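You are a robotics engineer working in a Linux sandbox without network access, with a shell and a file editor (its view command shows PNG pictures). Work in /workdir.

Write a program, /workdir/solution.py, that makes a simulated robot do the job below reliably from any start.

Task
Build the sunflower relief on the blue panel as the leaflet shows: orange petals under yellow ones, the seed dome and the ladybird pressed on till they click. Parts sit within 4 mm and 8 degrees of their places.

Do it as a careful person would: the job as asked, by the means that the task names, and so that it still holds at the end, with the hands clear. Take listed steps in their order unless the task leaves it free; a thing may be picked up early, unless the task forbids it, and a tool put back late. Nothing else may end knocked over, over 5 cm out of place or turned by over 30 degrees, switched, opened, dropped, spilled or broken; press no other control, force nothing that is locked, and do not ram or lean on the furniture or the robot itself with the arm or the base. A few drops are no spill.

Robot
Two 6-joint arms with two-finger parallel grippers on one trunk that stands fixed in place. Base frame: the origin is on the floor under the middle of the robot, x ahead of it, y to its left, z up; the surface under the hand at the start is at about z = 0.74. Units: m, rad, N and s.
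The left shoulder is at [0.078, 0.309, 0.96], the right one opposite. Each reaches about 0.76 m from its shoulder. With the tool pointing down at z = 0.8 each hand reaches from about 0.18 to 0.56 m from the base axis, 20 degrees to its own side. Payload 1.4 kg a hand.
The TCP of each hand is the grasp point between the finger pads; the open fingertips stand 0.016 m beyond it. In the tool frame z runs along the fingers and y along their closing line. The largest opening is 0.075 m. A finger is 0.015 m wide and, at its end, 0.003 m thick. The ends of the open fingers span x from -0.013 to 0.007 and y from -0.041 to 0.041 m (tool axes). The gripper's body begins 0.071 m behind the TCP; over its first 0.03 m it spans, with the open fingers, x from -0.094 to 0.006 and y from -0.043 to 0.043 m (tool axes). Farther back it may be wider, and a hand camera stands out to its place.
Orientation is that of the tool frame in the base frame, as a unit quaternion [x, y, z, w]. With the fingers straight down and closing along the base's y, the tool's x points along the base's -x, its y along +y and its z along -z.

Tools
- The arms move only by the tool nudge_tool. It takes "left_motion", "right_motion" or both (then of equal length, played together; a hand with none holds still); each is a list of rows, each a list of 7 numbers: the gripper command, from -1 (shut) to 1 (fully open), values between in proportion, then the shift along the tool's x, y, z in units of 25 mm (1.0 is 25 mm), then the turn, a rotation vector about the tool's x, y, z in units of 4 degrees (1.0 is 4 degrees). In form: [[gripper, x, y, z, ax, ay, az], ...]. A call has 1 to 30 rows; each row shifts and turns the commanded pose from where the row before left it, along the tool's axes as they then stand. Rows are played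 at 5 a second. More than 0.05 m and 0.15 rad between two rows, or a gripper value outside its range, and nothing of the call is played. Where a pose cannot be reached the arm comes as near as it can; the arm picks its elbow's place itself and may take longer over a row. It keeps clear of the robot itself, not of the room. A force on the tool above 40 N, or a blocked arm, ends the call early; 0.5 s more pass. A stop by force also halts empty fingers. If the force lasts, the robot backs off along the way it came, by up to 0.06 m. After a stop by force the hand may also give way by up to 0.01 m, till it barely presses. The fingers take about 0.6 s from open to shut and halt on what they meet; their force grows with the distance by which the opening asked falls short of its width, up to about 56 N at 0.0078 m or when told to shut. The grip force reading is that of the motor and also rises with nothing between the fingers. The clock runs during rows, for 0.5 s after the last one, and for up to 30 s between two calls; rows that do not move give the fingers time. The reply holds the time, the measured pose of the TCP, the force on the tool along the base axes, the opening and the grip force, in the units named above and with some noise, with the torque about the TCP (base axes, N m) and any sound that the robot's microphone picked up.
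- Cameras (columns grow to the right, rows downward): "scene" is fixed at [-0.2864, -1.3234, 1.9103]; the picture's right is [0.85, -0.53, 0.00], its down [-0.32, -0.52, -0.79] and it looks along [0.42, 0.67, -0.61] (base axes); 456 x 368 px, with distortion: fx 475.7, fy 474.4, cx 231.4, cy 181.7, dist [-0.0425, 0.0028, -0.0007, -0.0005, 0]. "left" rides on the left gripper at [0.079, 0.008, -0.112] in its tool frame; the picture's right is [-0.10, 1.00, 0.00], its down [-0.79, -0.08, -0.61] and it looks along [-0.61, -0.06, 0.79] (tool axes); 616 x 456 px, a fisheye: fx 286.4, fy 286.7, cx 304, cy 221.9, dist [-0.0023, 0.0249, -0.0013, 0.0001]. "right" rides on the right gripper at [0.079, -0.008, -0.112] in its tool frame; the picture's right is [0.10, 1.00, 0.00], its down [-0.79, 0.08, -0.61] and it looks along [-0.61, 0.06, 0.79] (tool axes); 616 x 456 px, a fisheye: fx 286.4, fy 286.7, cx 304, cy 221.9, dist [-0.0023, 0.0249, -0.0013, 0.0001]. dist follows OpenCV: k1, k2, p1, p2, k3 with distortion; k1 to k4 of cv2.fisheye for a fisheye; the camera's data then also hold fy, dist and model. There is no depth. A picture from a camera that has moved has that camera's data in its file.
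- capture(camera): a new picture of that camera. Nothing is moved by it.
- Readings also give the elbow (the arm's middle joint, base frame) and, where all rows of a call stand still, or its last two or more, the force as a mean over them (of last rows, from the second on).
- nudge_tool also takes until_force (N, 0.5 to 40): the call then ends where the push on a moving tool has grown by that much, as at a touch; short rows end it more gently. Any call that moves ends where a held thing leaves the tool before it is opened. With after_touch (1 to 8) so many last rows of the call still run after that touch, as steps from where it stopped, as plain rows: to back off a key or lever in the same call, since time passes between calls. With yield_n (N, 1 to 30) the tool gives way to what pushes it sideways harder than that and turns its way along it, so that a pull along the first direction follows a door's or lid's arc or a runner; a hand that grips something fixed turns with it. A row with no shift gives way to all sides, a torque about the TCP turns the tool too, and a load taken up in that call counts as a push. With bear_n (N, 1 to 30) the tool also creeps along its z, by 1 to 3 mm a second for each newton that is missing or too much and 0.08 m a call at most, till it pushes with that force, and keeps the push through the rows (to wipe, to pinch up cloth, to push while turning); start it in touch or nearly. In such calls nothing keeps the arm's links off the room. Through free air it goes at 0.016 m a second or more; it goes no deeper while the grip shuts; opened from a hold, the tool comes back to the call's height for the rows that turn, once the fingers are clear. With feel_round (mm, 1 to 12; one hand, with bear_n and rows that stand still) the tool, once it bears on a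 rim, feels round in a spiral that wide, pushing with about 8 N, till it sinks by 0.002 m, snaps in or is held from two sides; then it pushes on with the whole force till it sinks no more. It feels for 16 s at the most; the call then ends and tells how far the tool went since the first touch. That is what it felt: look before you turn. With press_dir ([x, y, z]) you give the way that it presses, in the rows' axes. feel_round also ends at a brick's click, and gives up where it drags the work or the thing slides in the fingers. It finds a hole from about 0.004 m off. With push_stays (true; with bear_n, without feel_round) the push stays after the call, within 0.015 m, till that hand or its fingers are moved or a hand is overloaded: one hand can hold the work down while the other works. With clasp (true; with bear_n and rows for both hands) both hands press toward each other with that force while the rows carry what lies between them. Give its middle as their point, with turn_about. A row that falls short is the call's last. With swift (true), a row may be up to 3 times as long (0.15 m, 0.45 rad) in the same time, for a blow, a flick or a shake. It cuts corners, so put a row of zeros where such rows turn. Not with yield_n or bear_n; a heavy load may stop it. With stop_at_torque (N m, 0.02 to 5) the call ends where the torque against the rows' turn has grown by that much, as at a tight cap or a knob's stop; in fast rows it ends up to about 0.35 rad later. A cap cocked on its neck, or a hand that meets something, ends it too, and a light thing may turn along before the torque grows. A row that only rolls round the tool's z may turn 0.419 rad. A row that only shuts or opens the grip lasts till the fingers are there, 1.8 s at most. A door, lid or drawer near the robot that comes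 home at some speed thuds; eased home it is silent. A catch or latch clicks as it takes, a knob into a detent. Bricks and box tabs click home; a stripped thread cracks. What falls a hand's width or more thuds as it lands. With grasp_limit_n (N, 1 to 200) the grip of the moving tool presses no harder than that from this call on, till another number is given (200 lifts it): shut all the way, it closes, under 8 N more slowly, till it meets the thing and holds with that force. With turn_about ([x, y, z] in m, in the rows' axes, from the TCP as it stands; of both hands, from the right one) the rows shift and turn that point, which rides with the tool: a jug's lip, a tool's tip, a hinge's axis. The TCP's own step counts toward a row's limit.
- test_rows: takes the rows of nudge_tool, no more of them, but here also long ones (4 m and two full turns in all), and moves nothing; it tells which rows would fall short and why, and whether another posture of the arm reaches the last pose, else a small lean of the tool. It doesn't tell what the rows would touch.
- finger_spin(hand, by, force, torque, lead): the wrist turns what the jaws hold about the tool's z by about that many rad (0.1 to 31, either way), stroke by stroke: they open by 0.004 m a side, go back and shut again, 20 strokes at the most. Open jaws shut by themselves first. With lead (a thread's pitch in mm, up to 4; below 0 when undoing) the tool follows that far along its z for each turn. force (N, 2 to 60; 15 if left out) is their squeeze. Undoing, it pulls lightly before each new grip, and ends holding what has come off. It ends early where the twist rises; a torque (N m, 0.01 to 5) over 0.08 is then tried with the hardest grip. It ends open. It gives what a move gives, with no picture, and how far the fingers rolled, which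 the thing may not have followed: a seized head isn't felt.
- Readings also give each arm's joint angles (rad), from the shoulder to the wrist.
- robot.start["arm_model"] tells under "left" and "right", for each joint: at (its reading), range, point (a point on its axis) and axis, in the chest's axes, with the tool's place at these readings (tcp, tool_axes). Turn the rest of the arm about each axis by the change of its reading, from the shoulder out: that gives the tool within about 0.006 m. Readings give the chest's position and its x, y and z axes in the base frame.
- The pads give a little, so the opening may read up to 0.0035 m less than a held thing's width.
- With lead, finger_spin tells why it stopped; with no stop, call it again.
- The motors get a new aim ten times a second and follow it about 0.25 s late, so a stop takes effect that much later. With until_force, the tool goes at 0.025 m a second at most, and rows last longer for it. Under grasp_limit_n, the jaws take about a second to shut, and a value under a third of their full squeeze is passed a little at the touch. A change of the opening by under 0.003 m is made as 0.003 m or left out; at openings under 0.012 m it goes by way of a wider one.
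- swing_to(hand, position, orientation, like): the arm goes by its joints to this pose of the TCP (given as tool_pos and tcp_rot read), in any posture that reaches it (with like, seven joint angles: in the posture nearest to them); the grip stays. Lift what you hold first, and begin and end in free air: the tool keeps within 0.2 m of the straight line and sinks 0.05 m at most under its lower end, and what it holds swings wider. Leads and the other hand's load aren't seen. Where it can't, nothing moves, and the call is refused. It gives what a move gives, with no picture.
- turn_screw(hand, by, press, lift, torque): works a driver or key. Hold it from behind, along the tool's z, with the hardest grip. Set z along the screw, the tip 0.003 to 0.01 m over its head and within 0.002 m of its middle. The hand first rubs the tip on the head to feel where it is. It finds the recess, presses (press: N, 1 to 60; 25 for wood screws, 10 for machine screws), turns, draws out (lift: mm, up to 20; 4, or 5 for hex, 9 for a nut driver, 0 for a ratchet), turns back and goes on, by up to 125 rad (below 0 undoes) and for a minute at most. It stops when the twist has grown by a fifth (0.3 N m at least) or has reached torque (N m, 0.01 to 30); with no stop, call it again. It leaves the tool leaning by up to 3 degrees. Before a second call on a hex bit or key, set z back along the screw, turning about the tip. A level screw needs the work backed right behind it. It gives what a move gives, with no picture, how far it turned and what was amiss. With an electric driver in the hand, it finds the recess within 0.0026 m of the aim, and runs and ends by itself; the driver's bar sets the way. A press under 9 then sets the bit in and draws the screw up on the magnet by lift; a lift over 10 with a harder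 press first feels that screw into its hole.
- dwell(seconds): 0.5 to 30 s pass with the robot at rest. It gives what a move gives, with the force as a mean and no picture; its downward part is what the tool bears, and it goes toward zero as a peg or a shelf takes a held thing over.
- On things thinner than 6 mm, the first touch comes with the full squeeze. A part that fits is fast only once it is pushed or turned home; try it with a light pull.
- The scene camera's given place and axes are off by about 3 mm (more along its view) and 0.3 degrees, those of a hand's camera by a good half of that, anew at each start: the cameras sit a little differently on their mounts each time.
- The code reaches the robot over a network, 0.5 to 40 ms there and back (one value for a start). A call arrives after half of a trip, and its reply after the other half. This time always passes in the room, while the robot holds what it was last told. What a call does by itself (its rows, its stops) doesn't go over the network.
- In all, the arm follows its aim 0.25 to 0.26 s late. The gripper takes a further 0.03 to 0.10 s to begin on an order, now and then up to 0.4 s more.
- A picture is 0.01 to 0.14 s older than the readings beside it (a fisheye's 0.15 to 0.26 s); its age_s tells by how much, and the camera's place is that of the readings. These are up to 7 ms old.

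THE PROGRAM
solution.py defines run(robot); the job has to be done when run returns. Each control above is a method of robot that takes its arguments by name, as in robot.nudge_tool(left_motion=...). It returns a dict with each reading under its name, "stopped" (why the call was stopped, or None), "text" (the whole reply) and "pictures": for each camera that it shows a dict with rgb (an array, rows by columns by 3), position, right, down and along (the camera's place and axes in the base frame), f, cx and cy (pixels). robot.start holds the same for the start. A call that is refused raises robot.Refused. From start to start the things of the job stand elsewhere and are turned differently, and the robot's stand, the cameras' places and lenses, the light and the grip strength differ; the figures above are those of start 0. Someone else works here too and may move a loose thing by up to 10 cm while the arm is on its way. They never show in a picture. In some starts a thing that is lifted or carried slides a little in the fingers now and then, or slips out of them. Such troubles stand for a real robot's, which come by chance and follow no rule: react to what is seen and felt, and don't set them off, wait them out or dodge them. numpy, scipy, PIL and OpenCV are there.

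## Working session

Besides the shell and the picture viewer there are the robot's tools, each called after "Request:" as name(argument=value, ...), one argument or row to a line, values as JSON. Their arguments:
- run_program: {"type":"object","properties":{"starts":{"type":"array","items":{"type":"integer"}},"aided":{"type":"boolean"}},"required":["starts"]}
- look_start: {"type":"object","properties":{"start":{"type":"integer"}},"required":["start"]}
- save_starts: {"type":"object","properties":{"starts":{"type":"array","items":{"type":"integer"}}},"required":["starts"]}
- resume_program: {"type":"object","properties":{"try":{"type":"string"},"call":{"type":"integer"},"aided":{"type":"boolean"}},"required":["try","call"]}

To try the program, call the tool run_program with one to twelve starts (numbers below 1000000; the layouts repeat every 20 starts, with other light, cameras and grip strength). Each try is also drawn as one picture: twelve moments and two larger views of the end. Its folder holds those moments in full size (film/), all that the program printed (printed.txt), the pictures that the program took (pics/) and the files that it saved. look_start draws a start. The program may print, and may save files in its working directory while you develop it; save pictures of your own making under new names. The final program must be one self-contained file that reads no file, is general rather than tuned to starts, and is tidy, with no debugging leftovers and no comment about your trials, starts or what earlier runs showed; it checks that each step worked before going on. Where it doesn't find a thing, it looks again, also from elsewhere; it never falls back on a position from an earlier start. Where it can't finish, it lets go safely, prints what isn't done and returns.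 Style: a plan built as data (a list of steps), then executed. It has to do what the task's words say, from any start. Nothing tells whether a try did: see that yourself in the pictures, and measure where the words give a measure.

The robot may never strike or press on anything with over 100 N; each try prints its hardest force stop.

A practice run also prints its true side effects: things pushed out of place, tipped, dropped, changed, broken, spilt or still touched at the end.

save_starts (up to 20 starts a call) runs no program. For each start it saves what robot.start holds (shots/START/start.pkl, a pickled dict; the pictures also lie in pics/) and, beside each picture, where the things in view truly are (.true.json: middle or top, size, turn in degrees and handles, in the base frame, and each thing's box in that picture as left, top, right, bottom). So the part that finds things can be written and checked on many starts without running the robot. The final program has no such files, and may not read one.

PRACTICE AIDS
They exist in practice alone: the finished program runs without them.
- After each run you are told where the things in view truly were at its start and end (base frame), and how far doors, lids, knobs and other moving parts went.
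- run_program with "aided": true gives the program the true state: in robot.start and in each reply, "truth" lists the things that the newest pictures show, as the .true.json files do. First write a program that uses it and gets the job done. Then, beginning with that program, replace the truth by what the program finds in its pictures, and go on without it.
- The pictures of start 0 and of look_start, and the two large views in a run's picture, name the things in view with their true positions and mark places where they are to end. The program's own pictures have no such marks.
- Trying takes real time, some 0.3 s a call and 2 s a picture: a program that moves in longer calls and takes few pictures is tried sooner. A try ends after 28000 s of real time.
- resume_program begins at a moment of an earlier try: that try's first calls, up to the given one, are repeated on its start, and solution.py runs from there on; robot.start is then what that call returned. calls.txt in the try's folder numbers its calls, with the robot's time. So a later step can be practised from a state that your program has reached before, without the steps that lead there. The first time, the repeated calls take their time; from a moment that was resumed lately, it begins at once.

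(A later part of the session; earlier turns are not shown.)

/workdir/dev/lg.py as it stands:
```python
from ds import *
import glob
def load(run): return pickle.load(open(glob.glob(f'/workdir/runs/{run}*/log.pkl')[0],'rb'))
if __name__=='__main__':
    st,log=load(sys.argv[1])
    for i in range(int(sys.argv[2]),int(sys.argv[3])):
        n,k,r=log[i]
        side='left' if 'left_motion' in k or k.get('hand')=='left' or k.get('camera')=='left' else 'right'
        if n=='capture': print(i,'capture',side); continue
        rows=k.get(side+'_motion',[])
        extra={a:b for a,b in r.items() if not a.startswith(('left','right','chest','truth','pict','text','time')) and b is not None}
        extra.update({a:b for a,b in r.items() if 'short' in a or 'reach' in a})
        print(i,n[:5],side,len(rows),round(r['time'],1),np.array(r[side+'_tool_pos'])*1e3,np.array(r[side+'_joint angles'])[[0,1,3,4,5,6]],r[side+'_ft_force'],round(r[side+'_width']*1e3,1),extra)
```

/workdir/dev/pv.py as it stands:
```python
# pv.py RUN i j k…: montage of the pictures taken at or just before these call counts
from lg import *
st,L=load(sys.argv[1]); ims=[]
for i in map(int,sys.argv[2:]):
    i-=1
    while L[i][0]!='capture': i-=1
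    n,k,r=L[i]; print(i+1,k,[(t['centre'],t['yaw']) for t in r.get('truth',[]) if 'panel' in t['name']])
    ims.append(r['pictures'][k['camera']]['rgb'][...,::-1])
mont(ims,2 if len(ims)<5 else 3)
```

Request:
run_program(
  starts=[1118,1219,1300,1412,1513,1610],
  aided=true,
)

```text
start 1118: the program ran to its end; ended at 1246 s after 772 calls; force stops 0; side effects: none; picture: runs/025_start1118/film.png
truly, at the start (base frame, m): blue relief panel middle [0.397, -0.18, 0.763], turned -89.0 degrees; orange petal middle [0.269, -0.033, 0.745], turned 2.0 degrees; orange petal middle [0.412, 0.042, 0.745], turned -175.0 degrees; orange petal middle [0.516, 0.138, 0.744], turned -134.0 degrees; orange petal middle [0.274, 0.116, 0.745], turned -19.0 degrees; orange petal middle [0.514, 0.03, 0.745], turned 174.0 degrees; orange petal middle [0.319, 0.24, 0.744], turned 3.0 degrees; yellow petal middle [0.272, 0.03, 0.744], turned -169.0 degrees; yellow petal middle [0.305, 0.183, 0.745], turned -171.0 degrees; yellow petal middle [0.414, -0.021, 0.744], turned 171.0 degrees; yellow petal middle [0.399, 0.148, 0.744], turned 113.0 degrees; yellow petal middle [0.513, -0.021, 0.745], turned 0.0 degrees; yellow petal middle [0.418, 0.237, 0.744], turned 4.0 degrees; green leaf middle [0.344, -0.423, 0.744], turned 3.0 degrees; green leaf middle [0.252, -0.468, 0.744], turned -176.0 degrees; flower stem middle [0.315, -0.348, 0.744], turned 91.0 degrees
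truly, at the end (base frame, m): blue relief panel middle [0.396, -0.18, 0.763], turned -89.0 degrees; orange petal middle [0.447, -0.232, 0.756], turned -90.0 degrees; orange petal middle [0.4, -0.154, 0.756], turned 152.0 degrees; orange petal middle [0.493, -0.205, 0.756], turned -28.0 degrees; orange petal middle [0.401, -0.207, 0.756], turned -149.0 degrees; orange petal middle [0.491, -0.151, 0.756], turned 32.0 degrees; orange petal middle [0.445, -0.126, 0.756], turned 92.0 degrees; yellow petal middle [0.393, -0.18, 0.766], turned -179.0 degrees; yellow petal middle [0.474, -0.225, 0.766], turned -59.0 degrees; yellow petal middle [0.421, -0.226, 0.766], turned -118.0 degrees; yellow petal middle [0.419, -0.134, 0.766], turned 122.0 degrees; yellow petal middle [0.471, -0.133, 0.766], turned 62.0 degrees; yellow petal middle [0.499, -0.178, 0.766], turned 1.0 degrees; green leaf middle [0.275, -0.133, 0.756], turned 83.0 degrees; green leaf middle [0.291, -0.232, 0.756], turned -77.0 degrees; flower stem middle [0.314, -0.182, 0.756], turned 91.0 degrees
45 the stem has slipped from the fingers; looking again
170 the orange petal has slipped from the fingers; looking again
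240 the orange petal has slipped from the fingers; looking again
257 the orange petal has slipped from the fingers; looking again
471 the yellow petal has slipped from the fingers; looking again
767 The sunflower is built.
calls 772 cpu 116

start 1219: the program ran to its end; ended at 1466 s after 854 calls; force stops 0; side effects: none; picture: runs/025_start1219/film.png
truly, at the start (base frame, m): blue relief panel middle [0.356, -0.243, 0.763], turned -90.0 degrees; orange petal middle [0.231, -0.081, 0.745], turned 2.0 degrees; orange petal middle [0.345, -0.072, 0.745], turned 165.0 degrees; orange petal middle [0.338, 0.155, 0.744], turned 24.0 degrees; orange petal middle [0.231, 0.073, 0.745], turned -4.0 degrees; orange petal middle [0.517, -0.076, 0.744], turned -92.0 degrees; orange petal middle [0.501, 0.052, 0.745], turned -3.0 degrees; yellow petal middle [0.346, 0.006, 0.744], turned -172.0 degrees; yellow petal middle [0.215, 0.017, 0.745], turned -174.0 degrees; yellow petal middle [0.445, -0.053, 0.744], turned -114.0 degrees; yellow petal middle [0.362, 0.079, 0.745], turned -18.0 degrees; yellow petal middle [0.604, 0.154, 0.744], turned 112.0 degrees; yellow petal middle [0.463, 0.154, 0.745], turned 165.0 degrees; green leaf middle [0.303, -0.526, 0.744], turned 177.0 degrees; green leaf middle [0.212, -0.515, 0.744], turned -55.0 degrees; flower stem middle [0.27, -0.392, 0.744], turned 94.0 degrees
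truly, at the end (base frame, m): blue relief panel middle [0.355, -0.243, 0.763], turned -90.0 degrees; orange petal middle [0.451, -0.269, 0.756], turned -30.0 degrees; orange petal middle [0.359, -0.269, 0.756], turned -150.0 degrees; orange petal middle [0.451, -0.216, 0.756], turned 30.0 degrees; orange petal middle [0.405, -0.296, 0.756], turned -91.0 degrees; orange petal middle [0.36, -0.216, 0.756], turned 149.0 degrees; orange petal middle [0.405, -0.19, 0.756], turned 91.0 degrees; yellow petal middle [0.352, -0.242, 0.766], turned 179.0 degrees; yellow petal middle [0.431, -0.289, 0.766], turned -61.0 degrees; yellow petal middle [0.378, -0.288, 0.766], turned -122.0 degrees; yellow petal middle [0.379, -0.197, 0.766], turned 120.0 degrees; yellow petal middle [0.437, -0.192, 0.775], turned 14.0 degrees; yellow petal middle [0.432, -0.197, 0.766], turned 60.0 degrees; green leaf middle [0.236, -0.192, 0.756], turned 79.0 degrees; green leaf middle [0.249, -0.291, 0.756], turned -76.0 degrees; flower stem middle [0.272, -0.242, 0.756], turned 90.0 degrees
79 the leaf has slipped from the fingers; looking again
501 the yellow petal has slipped from the fingers; looking again
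563 the right arm stopped: out of reach; looking again
565 swing_to was refused: it found no way there; nothing moved; looking again
582 the yellow petal has slipped from the fingers; looking again
621 the yellow petal is not where it was seen; looking again
650 the yellow petal is not where it was seen; looking again
669 the yellow petal is not where it was seen; looking again
690 the yellow petal is not where it was seen; looking again
711 the yellow petal is not where it was seen; looking again
730 the yellow petal is not where it was seen; looking again
749 the yellow petal is not where it was seen; looking again
768 the yellow petal is not where it was seen; looking again
789 the yellow petal is not where it was seen; looking again
804 the yellow petal is not where it was seen; looking again
827 the yellow petal is not where it was seen; looking again
848 Not done: 1 x yellow petal, 1 x seed ring, 1 x seed dome, 1 x ladybird
calls 853 cpu 249

start 1300: the program ran to its end; ended at 1893 s after 1033 calls; force stops 0; side effects: none; picture: runs/025_start1300/film.png
truly, at the start (base frame, m): blue relief panel middle [0.495, -0.189, 0.763], turned -93.0 degrees; orange petal middle [0.571, -0.015, 0.744], turned -85.0 degrees; orange petal middle [0.681, 0.234, 0.744], turned -175.0 degrees; orange petal middle [0.562, 0.208, 0.744], turned -59.0 degrees; orange petal middle [0.371, 0.104, 0.745], turned 8.0 degrees; orange petal middle [0.67, 0.022, 0.744], turned 17.0 degrees; orange petal middle [0.758, 0.113, 0.744], turned -81.0 degrees; yellow petal middle [0.37, 0.037, 0.745], turned 159.0 degrees; yellow petal middle [0.379, 0.194, 0.744], turned 105.0 degrees; yellow petal middle [0.467, 0.017, 0.744], turned -119.0 degrees; yellow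 petal middle [0.498, 0.102, 0.745], turned 17.0 degrees; yellow petal middle [0.651, 0.127, 0.744], turned -71.0 degrees; yellow petal middle [0.467, 0.22, 0.744], turned -159.0 degrees; green leaf middle [0.364, -0.4, 0.744], turned -18.0 degrees; green leaf middle [0.419, -0.52, 0.744], turned 102.0 degrees; flower stem middle [0.54, -0.346, 0.744], turned -86.0 degrees
truly, at the end (base frame, m): blue relief panel middle [0.495, -0.189, 0.763], turned -93.0 degrees; orange petal middle [0.5, -0.164, 0.756], turned 148.0 degrees; orange petal middle [0.498, -0.216, 0.756], turned -153.0 degrees; orange petal middle [0.592, -0.168, 0.756], turned 27.0 degrees; orange petal middle [0.542, -0.245, 0.756], turned -94.0 degrees; orange petal middle [0.589, -0.221, 0.756], turned -34.0 degrees; orange petal middle [0.547, -0.139, 0.756], turned 89.0 degrees; yellow petal middle [0.492, -0.189, 0.766], turned 177.0 degrees; yellow petal middle [0.521, -0.145, 0.766], turned 118.0 degrees; yellow petal middle [0.516, -0.236, 0.766], turned -124.0 degrees; yellow petal middle [0.569, -0.239, 0.766], turned -63.0 degrees; yellow petal middle [0.598, -0.195, 0.766], turned -3.0 degrees; yellow petal middle [0.573, -0.147, 0.766], turned 58.0 degrees; green leaf middle [0.378, -0.134, 0.756], turned 77.0 degrees; green leaf middle [0.387, -0.233, 0.756], turned -79.0 degrees; flower stem middle [0.412, -0.185, 0.756], turned -93.0 degrees
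99 the leaf has slipped from the fingers; looking again
244 the orange petal has slipped from the fingers; looking again
370 the fingers hold 24 mm, which is no orange petal; looking again
380 the fingers hold 24 mm, which is no orange petal; looking again
392 the fingers hold 0 mm, which is no orange petal; looking again
399 the orange petal is not where it was seen; looking again
418 the orange petal has slipped from the fingers; looking again
713 the yellow petal has slipped from the fingers; looking again
833 the seed ring has slipped from the fingers; looking again
845 the seed ring is not on its peg; looking again
857 the seed ring is not where it was seen; looking again
866 the seed ring is not where it was seen; looking again
875 the seed ring is not where it was seen; looking again
892 the seed ring is not where it was seen; looking again
903 the seed ring is not where it was seen; looking again
912 the seed ring is not where it was seen; looking again
921 the seed ring is not where it was seen; looking again
930 the seed ring is not where it was seen; looking again
947 the seed ring is not where it was seen; looking again
964 the seed ring is not where it was seen; looking again
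975 the seed ring is not where it was seen; looking again
984 the seed ring is not where it was seen; looking again
1001 the seed ring is not where it was seen; looking again
1012 the seed ring is not where it was seen; looking again
1028 Not done: 1 x seed ring, 1 x seed dome, 1 x ladybird
calls 1033 cpu 233

start 1412: the program ran to its end; ended at 938 s after 610 calls; force stops 0; side effects: none; picture: runs/025_start1412/film.png
truly, at the start (base frame, m): blue relief panel middle [0.385, -0.224, 0.763], turned -89.0 degrees; orange petal middle [0.281, -0.06, 0.745], turned 4.0 degrees; orange petal middle [0.398, -0.011, 0.745], turned -172.0 degrees; orange petal middle [0.367, 0.158, 0.744], turned 75.0 degrees; orange petal middle [0.273, 0.091, 0.745], turned -15.0 degrees; orange petal middle [0.513, -0.006, 0.744], turned 162.0 degrees; orange petal middle [0.508, 0.055, 0.745], turned -3.0 degrees; yellow petal middle [0.264, 0.021, 0.745], turned 160.0 degrees; yellow petal middle [0.285, 0.175, 0.744], turned -110.0 degrees; yellow petal middle [0.386, -0.077, 0.745], turned -5.0 degrees; yellow petal middle [0.381, 0.064, 0.744], turned -153.0 degrees; yellow petal middle [0.532, -0.07, 0.745], turned -5.0 degrees; yellow petal middle [0.549, 0.151, 0.744], turned 60.0 degrees; green leaf middle [0.371, -0.547, 0.744], turned 139.0 degrees; green leaf middle [0.258, -0.493, 0.744], turned -86.0 degrees; flower stem middle [0.353, -0.366, 0.744], turned -94.0 degrees
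truly, at the end (base frame, m): blue relief panel middle [0.384, -0.223, 0.763], turned -89.0 degrees; orange petal middle [0.435, -0.276, 0.756], turned -89.0 degrees; orange petal middle [0.389, -0.25, 0.756], turned -150.0 degrees; orange petal middle [0.48, -0.196, 0.756], turned 31.0 degrees; orange petal middle [0.433, -0.17, 0.756], turned 93.0 degrees; orange petal middle [0.388, -0.197, 0.756], turned 151.0 degrees; orange petal middle [0.481, -0.249, 0.756], turned -30.0 degrees; yellow petal middle [0.487, -0.222, 0.766], turned 1.0 degrees; yellow petal middle [0.408, -0.269, 0.766], turned -121.0 degrees; yellow petal middle [0.46, -0.177, 0.766], turned 61.0 degrees; yellow petal middle [0.381, -0.224, 0.766], turned -178.0 degrees; yellow petal middle [0.46, -0.269, 0.766], turned -61.0 degrees; yellow petal middle [0.407, -0.177, 0.766], turned 121.0 degrees; green leaf middle [0.279, -0.273, 0.756], turned -75.0 degrees; green leaf middle [0.264, -0.175, 0.756], turned 81.0 degrees; flower stem middle [0.301, -0.225, 0.756], turned -89.0 degrees
119 the leaf has slipped from the fingers; looking again
349 the yellow petal has slipped from the fingers; looking again
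491 the yellow petal is not where it was seen; looking again
605 The sunflower is built.
calls 610 cpu 77

start 1513: the program ran to its end; ended at 1740 s after 996 calls; force stops 0; side effects: none; picture: runs/025_start1513/film.png
truly, at the start (base frame, m): blue relief panel middle [0.355, -0.225, 0.763], turned -90.0 degrees; orange petal middle [0.462, 0.031, 0.744], turned 73.0 degrees; orange petal middle [0.379, -0.01, 0.745], turned 176.0 degrees; orange petal middle [0.347, 0.17, 0.744], turned 134.0 degrees; orange petal middle [0.27, 0.045, 0.744], turned -164.0 degrees; orange petal middle [0.579, 0.052, 0.744], turned 177.0 degrees; orange petal middle [0.213, 0.106, 0.744], turned 2.0 degrees; yellow petal middle [0.227, -0.044, 0.744], turned 9.0 degrees; yellow petal middle [0.22, 0.189, 0.744], turned -169.0 degrees; yellow petal middle [0.359, -0.063, 0.745], turned -6.0 degrees; yellow petal middle [0.564, 0.214, 0.744], turned -25.0 degrees; yellow petal middle [0.466, -0.065, 0.745], turned 1.0 degrees; yellow petal middle [0.483, 0.116, 0.745], turned 173.0 degrees; green leaf middle [0.212, -0.493, 0.744], turned 1.0 degrees; green leaf middle [0.415, -0.49, 0.744], turned 3.0 degrees; flower stem middle [0.284, -0.398, 0.744], turned 76.0 degrees
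truly, at the end (base frame, m): blue relief panel middle [0.359, -0.225, 0.763], turned -90.0 degrees; orange petal middle [0.455, -0.199, 0.756], turned 30.0 degrees; orange petal middle [0.364, -0.253, 0.756], turned -148.0 degrees; orange petal middle [0.456, -0.251, 0.756], turned -28.0 degrees; orange petal middle [0.408, -0.173, 0.756], turned 92.0 degrees; orange petal middle [0.363, -0.2, 0.756], turned 152.0 degrees; orange petal middle [0.409, -0.279, 0.756], turned -90.0 degrees; yellow petal middle [0.383, -0.18, 0.766], turned 120.0 degrees; yellow petal middle [0.434, -0.272, 0.766], turned -62.0 degrees; yellow petal middle [0.436, -0.18, 0.766], turned 60.0 degrees; yellow petal middle [0.356, -0.225, 0.766], turned 179.0 degrees; yellow petal middle [0.462, -0.226, 0.766], turned -1.0 degrees; yellow petal middle [0.383, -0.271, 0.766], turned -120.0 degrees; green leaf middle [0.253, -0.273, 0.756], turned -76.0 degrees; green leaf middle [0.239, -0.175, 0.756], turned 81.0 degrees; flower stem middle [0.277, -0.225, 0.756], turned 90.0 degrees
316 the orange petal has slipped from the fingers; looking again
324 the left arm stopped: out of reach; looking again
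326 the left arm stopped: out of reach; looking again
328 the left arm stopped: out of reach; looking again
330 the left arm stopped: out of reach; looking again
342 the orange petal is not on its peg; looking again
350 the left arm stopped: out of reach; looking again
363 the fingers hold 0 mm, which is no orange petal; looking again
375 the fingers met something beside the orange petal; looking again
539 the yellow petal has slipped from the fingers; looking again
597 the yellow petal can not be seated in this hold; looking again
602 the yellow petal has slipped from the fingers; looking again
619 the yellow petal has slipped from the fingers; looking again
676 the yellow petal has slipped from the fingers; looking again
683 the yellow petal is hard to get at; looking again
721 the yellow petal is not on its peg; looking again
754 the yellow petal is hard to get at; looking again
761 the yellow petal is hard to get at; looking again
768 the yellow petal is hard to get at; looking again
775 the yellow petal is hard to get at; looking again
797 the yellow petal is hard to get at; looking again
811 the yellow petal is hard to get at; looking again
826 the yellow petal is hard to get at; looking again
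836 the yellow petal is hard to get at; looking again
991 The sunflower is built.
calls 996 cpu 207

start 1610: the program ran to its end; ended at 1300 s after 772 calls; force stops 0; side effects: none; picture: runs/025_start1610/film.png
truly, at the start (base frame, m): blue relief panel middle [0.356, -0.229, 0.763], turned -87.0 degrees; orange petal middle [0.214, 0.153, 0.744], turned 17.0 degrees; orange petal middle [0.323, -0.049, 0.744], turned -164.0 degrees; orange petal middle [0.325, 0.237, 0.744], turned -96.0 degrees; orange petal middle [0.249, 0.079, 0.745], turned -12.0 degrees; orange petal middle [0.627, 0.074, 0.744], turned -67.0 degrees; orange petal middle [0.498, 0.112, 0.744], turned -171.0 degrees; yellow petal middle [0.223, -0.014, 0.744], turned 51.0 degrees; yellow petal middle [0.366, 0.014, 0.744], turned 177.0 degrees; yellow petal middle [0.425, -0.072, 0.744], turned 170.0 degrees; yellow petal middle [0.375, 0.09, 0.744], turned -127.0 degrees; yellow petal middle [0.528, 0.2, 0.744], turned -35.0 degrees; yellow petal middle [0.477, 0.025, 0.744], turned -18.0 degrees; green leaf middle [0.245, -0.422, 0.744], turned -54.0 degrees; green leaf middle [0.215, -0.546, 0.744], turned 175.0 degrees; flower stem middle [0.292, -0.574, 0.744], turned 168.0 degrees
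truly, at the end (base frame, m): blue relief panel middle [0.356, -0.229, 0.763], turned -87.0 degrees; orange petal middle [0.401, -0.174, 0.756], turned 96.0 degrees; orange petal middle [0.361, -0.255, 0.756], turned -147.0 degrees; orange petal middle [0.407, -0.28, 0.756], turned -89.0 degrees; orange petal middle [0.358, -0.202, 0.756], turned 153.0 degrees; orange petal middle [0.45, -0.198, 0.756], turned 33.0 degrees; orange petal middle [0.453, -0.251, 0.756], turned -27.0 degrees; yellow petal middle [0.429, -0.179, 0.766], turned 63.0 degrees; yellow petal middle [0.381, -0.274, 0.766], turned -119.0 degrees; yellow petal middle [0.352, -0.229, 0.766], turned -178.0 degrees; yellow petal middle [0.376, -0.183, 0.766], turned 126.0 degrees; yellow petal middle [0.434, -0.271, 0.766], turned -57.0 degrees; yellow petal middle [0.458, -0.224, 0.766], turned 3.0 degrees; green leaf middle [0.233, -0.186, 0.756], turned 83.0 degrees; green leaf middle [0.253, -0.284, 0.756], turned -73.0 degrees; flower stem middle [0.273, -0.233, 0.756], turned 93.0 degrees
104 the leaf has slipped from the fingers; looking again
204 the orange petal has slipped from the fingers; looking again
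225 the orange petal has slipped from the fingers; looking again
278 the orange petal is hard to get at; looking again
297 the orange petal has slipped from the fingers; looking again
607 the yellow petal has slipped from the fingers; looking again
767 The sunflower is built.
calls 772 cpu 130
```

```bash
cd /workdir/dev; export OMP_NUM_THREADS=1; python chk.py 025; cd ..;  f(){ echo "--- $1"; awk -v a=$2 -v b=$3 '$1>=a && $1<=b' runs/025_start$1/log.txt | grep -v -E "^[0-9]+ (panel|slid|hand|search)" | cut -c1-130; }; f 1219 550 675; f 1300 820 895; cd dev; python pv.py 025_start1219 582 586 621 ; cp ../v/a.png ../v/b.png; python pv.py 025_start1300 833 837 845 857
```

```text
025_start1118 15 max xy 1.2 yaw 2.2 z 0.1 tilt 0 {'seat': 21, 'relay': 7, 'drag': 1, 'feel': 2, 'search': 2}
025_start1219 14 max xy 1.4 yaw 2.0 z 0.1 tilt 0 {'seat': 26, 'drag': 5, 'relay': 4, 'feel': 0, 'search': 89}
025_start1300 15 max xy 1.4 yaw 2.0 z 0.1 tilt 0 {'seat': 34, 'relay': 14, 'drag': 4, 'feel': 3, 'search': 45}
025_start1412 15 max xy 2.1 yaw 2.0 z 0.1 tilt 0 {'seat': 19, 'relay': 2, 'feel': 2, 'search': 2}
025_start1513 15 max xy 2.0 yaw 2.0 z 0.1 tilt 0 {'seat': 27, 'relay': 7, 'drag': 13, 'feel': 1, 'search': 3}
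025_start1610 17 max xy 2.4 yaw 3.0 z 0.1 tilt 180 ring [  1.3   0.    0.8   0.  736. ] dome [  0.6  -0.    0.6   0.  736. ] {'seat': 22, 'relay': 7, 'drag': 1, 'feel': 1, 'search': 3}
--- 1219
554 == yellow petal seat right 1 0.09 0.37 [230.   -8.2] [ 453.  -240.3]
563 !! the right arm stopped: out of reach; looking again
565 !! swing_to was refused: it found no way there; nothing moved; looking again
571 == yellow petal seat right 4 0.1 0.38 [227.3  -2.7] [ 452.9 -240. ]
575 down [ 0.5 -0.2 -0.5 -0.  -0.   0.1] [ 0.4 -0.5  6.4]
579 DROP 13 18
582 !! the yellow petal has slipped from the fingers; looking again
616 stray [ 432.6 -190.9  768.9] 14 1 0.91 32
616 == yellow petal seat right 1 0.07 0.67 [ 432.6 -190.9] [ 453.1 -240.3]
621 !! the yellow petal is not where it was seen; looking again
645 stray [ 431.9 -190.4  769.5] 14 1 0.91 32
645 == yellow petal seat right 1 0.08 0.67 [ 431.9 -190.4] [ 453.1 -240.3]
650 !! the yellow petal is not where it was seen; looking again
666 stray [ 436.8 -191.6  763.5] 15 2 0.97 32
666 == yellow petal drag right -256 0.0 1.06 [ 436.8 -191.6] [ 454.1 -181.6]
669 !! the yellow petal is not where it was seen; looking again
--- 1300
823 == seed ring seat right 0 0.0 0.08 [ 450.4 -513.4] [ 538.2 -187.6]
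826 down [ 0.3  0.3 -0.6 -0.1 -0.1  0. ] [ 1.4 -0.7  2.2]
830 DROP 21 24
833 !! the seed ring has slipped from the fingers; looking again
843 stray [ 537.3 -191.4  784.9] -2 29 0.82 50
843 == seed ring confirm right 0 0.08 0.08 [ 538.2 -187.6] [ 538.2 -187.6]
845 left [-0.3  2.2  4.1  0.  -2.9  0. ] 0.41 31
845 !! the seed ring is not on its peg; looking again
855 stray [ 537.3 -191.4  785.1] 0 29 0.75 49
855 == seed ring seat right 4 0.19 0.73 [ 537.3 -191.4] [ 538.2 -187.6]
857 !! the seed ring is not where it was seen; looking again
864 stray [ 537.1 -191.6  785.3] -4 28 0.81 50
864 == seed ring seat right 4 0.19 0.73 [ 537.1 -191.6] [ 538.2 -187.6]
866 !! the seed ring is not where it was seen; looking again
873 stray [ 537.1 -191.6  785.3] -4 29 0.83 52
873 == seed ring seat right 4 0.2 0.73 [ 537.1 -191.6] [ 538.3 -187.5]
875 !! the seed ring is not where it was seen; looking again
890 stray [ 535.2 -191.9  786.1] 3 28 0.91 42
890 == seed ring seat right 4 0.2 0.73 [ 535.2 -191.9] [ 538.3 -187.5]
892 !! the seed ring is not where it was seen; looking again
582 {'camera': 'right'} [([0.355, -0.243, 0.763], -90.0)]
586 {'camera': 'right'} [([0.355, -0.243, 0.763], -90.0)]
621 {'camera': 'right'} [([0.355, -0.243, 0.763], -90.0)]
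833 {'camera': 'right'} [([0.495, -0.189, 0.763], -93.0)]
837 {'camera': 'right'} [([0.495, -0.189, 0.763], -93.0)]
845 {'camera': 'right'} [([0.495, -0.189, 0.763], -93.0)]
857 {'camera': 'right'} [([0.495, -0.189, 0.763], -93.0)]
```

View /workdir/v/b.png

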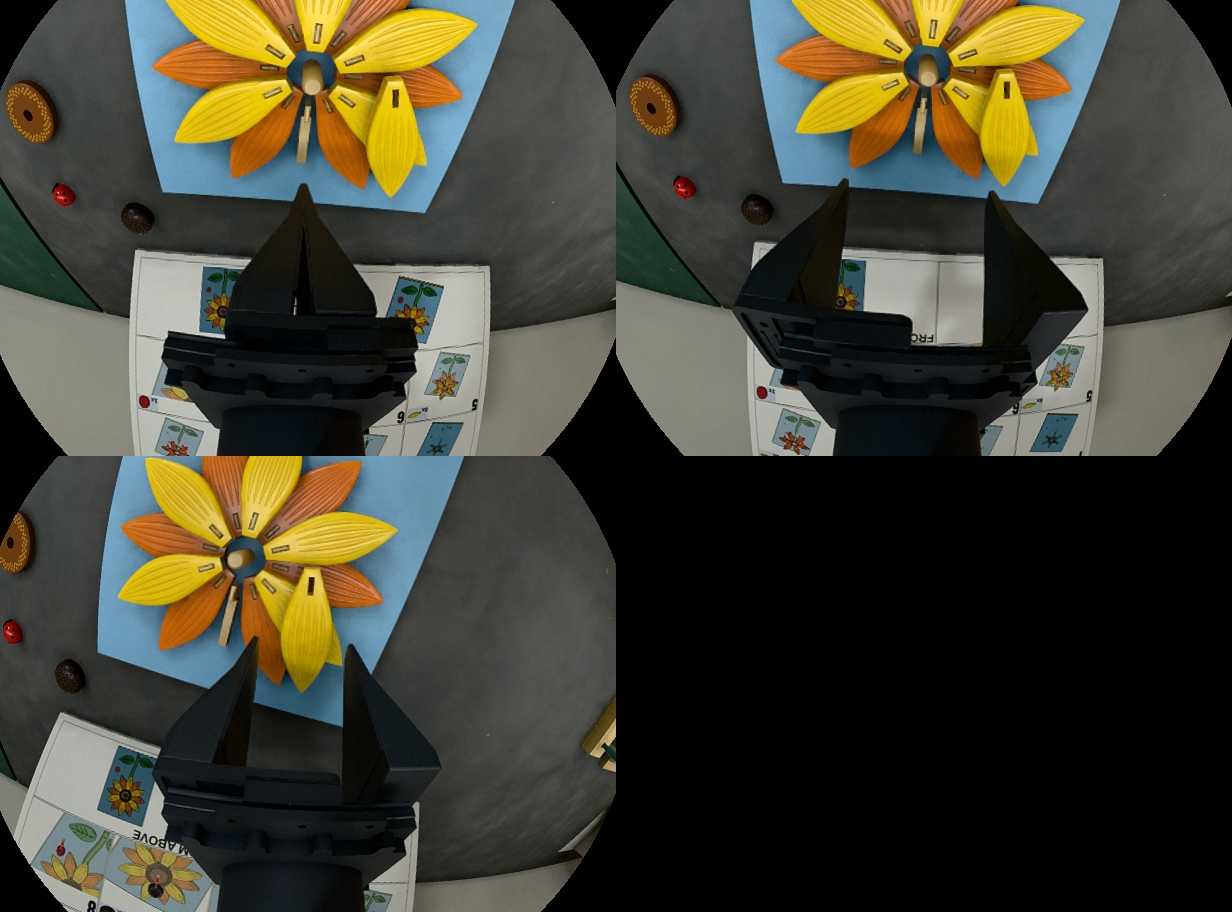

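View /workdir/v/a.png

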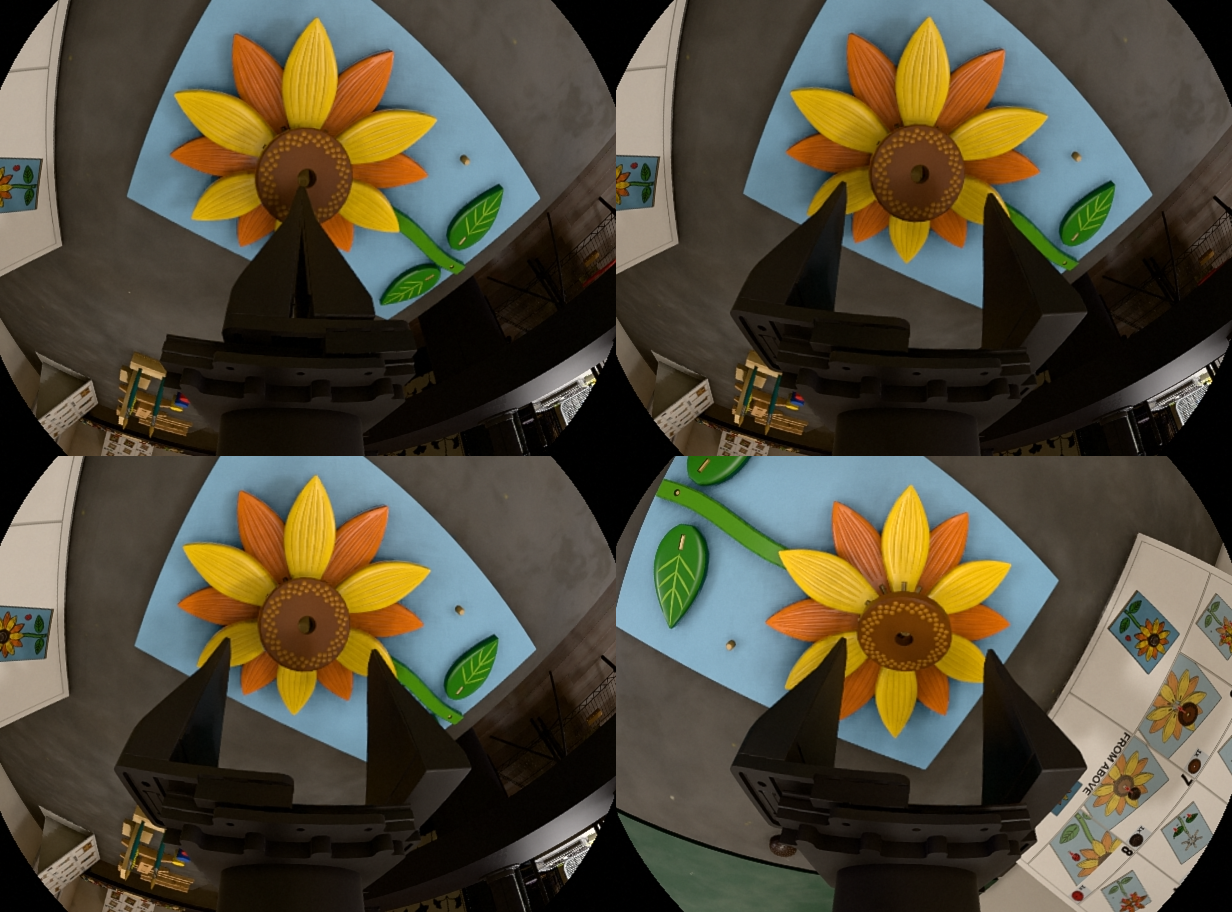

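```bash
cd /workdir; f(){ echo "--- $1"; awk -v a=$2 -v b=$3 '$1>=a && $1<=b' runs/025_start$1/log.txt | grep -v -E "^[0-9]+ (panel|slid|hand|search|miss)" | cut -c1-120; }; f 1513 305 385; f 1513 676 850 | head -50; f 1300 360 400; cd dev; python lg.py 025_start1513 320 331 | cut -c1-420;  python lg.py 025_start1219 559 567 | cut -c1-420
```

```text
--- 1513
309 down [-1.6  1.8  0.2  0.1  0.1  0.3] [-1.3 -1.8  4.8]
313 DROP 18 21
316 !! the orange petal has slipped from the fingers; looking again
320 == orange petal relay left 19 5.88 1.75 [200.7 284.2] [400.  32.]
324 !! the left arm stopped: out of reach; looking again
326 !! the left arm stopped: out of reach; looking again
328 !! the left arm stopped: out of reach; looking again
330 !! the left arm stopped: out of reach; looking again
336 stray [ 400.2 -175.3  756.4] 94 12 0.82 53
336 == orange petal confirm right 0 0.13 0.13 [ 402.4 -174.2] [ 402.4 -174.2]
340 left [1.  2.2 1.8 1.  4.7 4.7] 0.99 89
342 left [ 1.3  0.4 -1.5  3.6  0.7  7.1] 0.93 88
342 !! the orange petal is not on its peg; looking again
346 == orange petal relay left 19 5.89 2.35 [200.4 284.4] [384.  48.]
350 !! the left arm stopped: out of reach; looking again
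356 stray [ 400.1 -174.6  757.5] 94 11 0.78 52
356 == orange petal seat right 4 0.18 1.03 [ 400.1 -174.6] [ 402.5 -174.2]
361 stray [ 401.3 -175.4  759.3] 95 10 0.98 104
362 down [ 0.9 -1.6  3.8 -0.1 -0.3  0. ] [-0.9 -0.2  5.6]
363 !! the fingers hold 0 mm, which is no orange petal; looking again
367 == orange petal seat left 30 0.58 2.16 [ 401.3 -175.4] [ 402.5 -174.2]
372 stray [ 403.4 -175.4  751.4] 88 1 0.89 70
374 stray [ 403.1 -174.1  752.1] 88 2 0.78 65
375 down [-1.7 -1.2  6.1 -0.8  0.4 -0.2] [-0.6  0.9  2.9]
375 !! the fingers met something beside the orange petal; looking again
379 == orange petal seat right 6 0.57 1.94 [ 403.1 -174.1] [ 402.7 -174.4]
384 stray [ 403.6 -175.9  752.6] 88 1 1.0 55
385 down [ 0.5 -0.  -0.4 -0.  -0.3 -0.2] [-1.8 -0.6  4.2]
--- 1513
676 !! the yellow petal has slipped from the fingers; looking again
680 == yellow petal seat right 12 0.08 0.68 [289.2 -87.6] [ 351.2 -226.9]
683 !! the yellow petal is hard to get at; looking again
688 == yellow petal seat right 5 0.16 0.92 [294.  -88.6] [ 430.2 -273.5]
692 down [ 0.6 -0.1 -1.2 -0.  -0.2  0.5] [-0.7 -1.3  6.5]
718 left [ 0.4 -3.  -1.  -1.8  6.  -1.6] 0.68 58
721 left [-0.2 -1.2 -1.8  0.5  0.8 -6.7] 0.65 62
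721 !! the yellow petal is not on its peg; looking again
727 stray [ 427.8 -274.3  762.5] 113 5 0.89 64
727 == yellow petal seat right 12 0.1 0.68 [ 427.8 -274.3] [ 351.4 -226.9]
730 stray [ 427.3 -274.5  763.7] 118 14 1.0 87
731 down [-0.2  0.2 -2.5  0.2  0.5 -0. ] [-0.2  0.3  2.1]
751 left [-0.1  0.   0.2  1.8 -0.5  0.1] 0.92 86
751 == yellow petal drag right -232 0.0 0.1 [ 390.9 -107.5] [410.9 -72.9]
754 !! the yellow petal is hard to get at; looking again
758 == yellow petal drag right -227 0.32 0.1 [ 388.2 -108.6] [408.2 -74. ]
761 !! the yellow petal is hard to get at; looking again
765 == yellow petal drag right -237 0.62 0.09 [ 390.4 -109.6] [410.4 -74.9]
768 !! the yellow petal is hard to get at; looking again
772 == yellow petal drag right -222 0.95 0.09 [ 386.2 -108.9] [406.2 -74.2]
775 !! the yellow petal is hard to get at; looking again
779 == yellow petal drag right -233 1.33 0.09 [ 390.9 -110.6] [410.9 -76. ]
785 touch [3.7 2.9 7.1] [-1.1 -0.3  7.8]
786 pulled [20.  34.6  0. ] [-1.8  5.2 -5.2] [-1.9 -2.   0.9]
789 == yellow petal drag right -242 1.55 0.09 [ 393.4 -103.3] [428.  -83.3]
797 !! the yellow petal is hard to get at; looking again
802 == yellow petal drag right -217 1.87 0.09 [ 386.6 -105.4] [406.6 -70.8]
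811 !! the yellow petal is hard to get at; looking again
816 == yellow petal drag right -247 2.17 0.09 [ 392.1 -108. ] [412.1 -73.4]
826 !! the yellow petal is hard to get at; looking again
831 == yellow petal drag left -782 2.53 0.09 [ 386.7 -106.1] [406.7 -71.4]
836 !! the yellow petal is hard to get at; looking again
841 == yellow petal drag right -228 2.86 0.09 [ 394.6 -109.6] [414.6 -75. ]
849 touch [1.6 0.8 7.9] [-0.7  0.4  9.7]
850 pulled [20.  34.6  0. ] [ 0.7  5.3 -5.5] [-1.9 -1.8  0.5]
--- 1300
363 left [ 0.  -0.9 -0.3 -1.4  0.1 -1.1] 0.94 68
363 == orange petal seat right 6 5.33 1.33 [505.6 -72.4] [ 540.5 -136.5]
369 down [ 0.  -1.8  0.8 -0.   0.1  0.1] [-0.6 -1.1  2.5]
370 !! the fingers hold 24 mm, which is no orange petal; looking again
375 == orange petal relay right 5 4.83 1.73 [507.9 -70.3] [ 528. -400.]
379 down [ 4.4 -2.5  1.5 -0.4 -0.6 -0.2] [-0.6  0.2  2.2]
380 !! the fingers hold 24 mm, which is no orange petal; looking again
385 == orange petal relay right 7 5.28 1.88 [508.4 -71.4] [ 464. -480.]
391 down [ 1.  -1.7  1.7 -0.2 -0.2  0.1] [-2.1 -1.9  3.1]
392 !! the fingers hold 0 mm, which is no orange petal; looking again
396 == orange petal relay right 4 0.34 1.4 [508.4 -57.9] [ 368. -416.]
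399 !! the orange petal is not where it was seen; looking again
320 nudge right 21 506.0 [ 286.3 -455.   896.3] [-0.6   0.21  1.93  0.98  1.57 -0.02] [0.2, -1.0, -0.1] 74.5 {}
321 nudge left 3 507.3 [263.5 472.2 977.1] [-0.7   0.14  1.69  1.31  1.57  0.02] [-1.5, -0.2, -0.4] 35.7 {}
322 nudge left 30 514.0 [203.3 279.5 787.9] [ 0.69  0.41  2.48  0.66  1.89 -0.59] [-0.7, 0.0, 3.2] 35.7 {'left hand out of reach, approached as far as the arm can': "row 29 (row 29: the arm would meet the robot's body; short by 0.007 m and 0.0 rad)"}
323 dwell right 0 515.5 [ 286.3 -455.   896.4] [-0.6   0.21  1.93  0.98  1.57 -0.02] [-0.7, 0.2, -0.9] 74.5 {}
324 nudge left 5 516.2 [202.7 280.1 788.6] [ 0.69  0.41  2.48  0.66  1.89 -0.59] [-0.2, 0.0, -0.4] 35.7 {'left hand out of reach, approached as far as the arm can': "row 1 (row 1: the arm would meet the robot's body; short by 0.008 m and 0.0 rad)"}
325 dwell right 0 517.7 [ 286.2 -455.   896.4] [-0.6   0.21  1.93  0.98  1.57 -0.02] [-0.1, -1.2, -0.4] 74.5 {}
326 nudge left 5 518.5 [202.7 280.1 788.5] [ 0.69  0.41  2.48  0.66  1.89 -0.59] [-0.2, -0.3, -0.9] 35.7 {'left hand out of reach, approached as far as the arm can': "row 1 (row 1: the arm would meet the robot's body; short by 0.01 m and 0.0 rad)"}
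327 dwell right 0 520.0 [ 286.2 -455.   896.4] [-0.6   0.21  1.93  0.98  1.57 -0.02] [0.6, 0.6, -0.4] 74.5 {}
328 nudge left 5 520.7 [202.2 280.2 789.7] [ 0.69  0.41  2.48  0.67  1.89 -0.59] [0.1, 1.6, 1.0] 35.7 {'left hand out of reach, approached as far as the arm can': "row 1 (row 1: the arm would meet the robot's body; short by 0.008 m and 0.0 rad)"}
329 dwell right 0 522.2 [ 286.2 -455.   896.4] [-0.6   0.21  1.93  0.98  1.57 -0.02] [0.9, -0.8, -0.2] 74.5 {}
330 nudge left 5 523.7 [200.9 281.7 819.2] [ 0.69  0.29  2.46  0.81  1.89 -0.59] [0.3, -0.1, -1.1] 35.7 {}
559 nudge right 3 852.3 [229.8   3.9 785.9] [ 1.18  0.77  1.61  0.91  1.67 -0.54] [0.2, -1.0, -0.6] 47.1 {}
560 capture right
561 nudge right 9 853.8 [229.4   5.4 778. ] [ 1.18  0.78  1.61  0.88  1.68 -0.53] [-0.1, -0.4, 0.2] 47.1 {'right hand out of reach, approached as far as the arm can': "row 3 (row 3: the arm would meet the robot's body; short by 0.006 m and 0.0 rad)"}
562 dwell right 0 855.3 [229.4   5.4 777.9] [ 1.18  0.78  1.61  0.88  1.68 -0.53] [-0.3, 0.2, 0.0] 47.1 {}
563 nudge right 3 856.4 [229.1   4.6 776.3] [ 1.18  0.79  1.61  0.88  1.68 -0.54] [-0.8, -1.4, 0.2] 52.0 {}
564 nudge right 7 858.3 [228.1   1.9 818.6] [ 1.18  0.71  1.57  1.02  1.68 -0.54] [-0.6, -0.1, -1.8] 52.0 {}
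565 nudge right 6 860.0 [229.2   4.3 830.9] [ 1.18  0.68  1.55  1.04  1.68 -0.54] [0.1, 0.2, 0.4] 52.0 {}
566 swing right 0 860.7 [229.5   4.  831.5] [ 1.18  0.68  1.55  1.04  1.68 -0.54] [0.0, 0.1, 0.6] 52.0 {}
```

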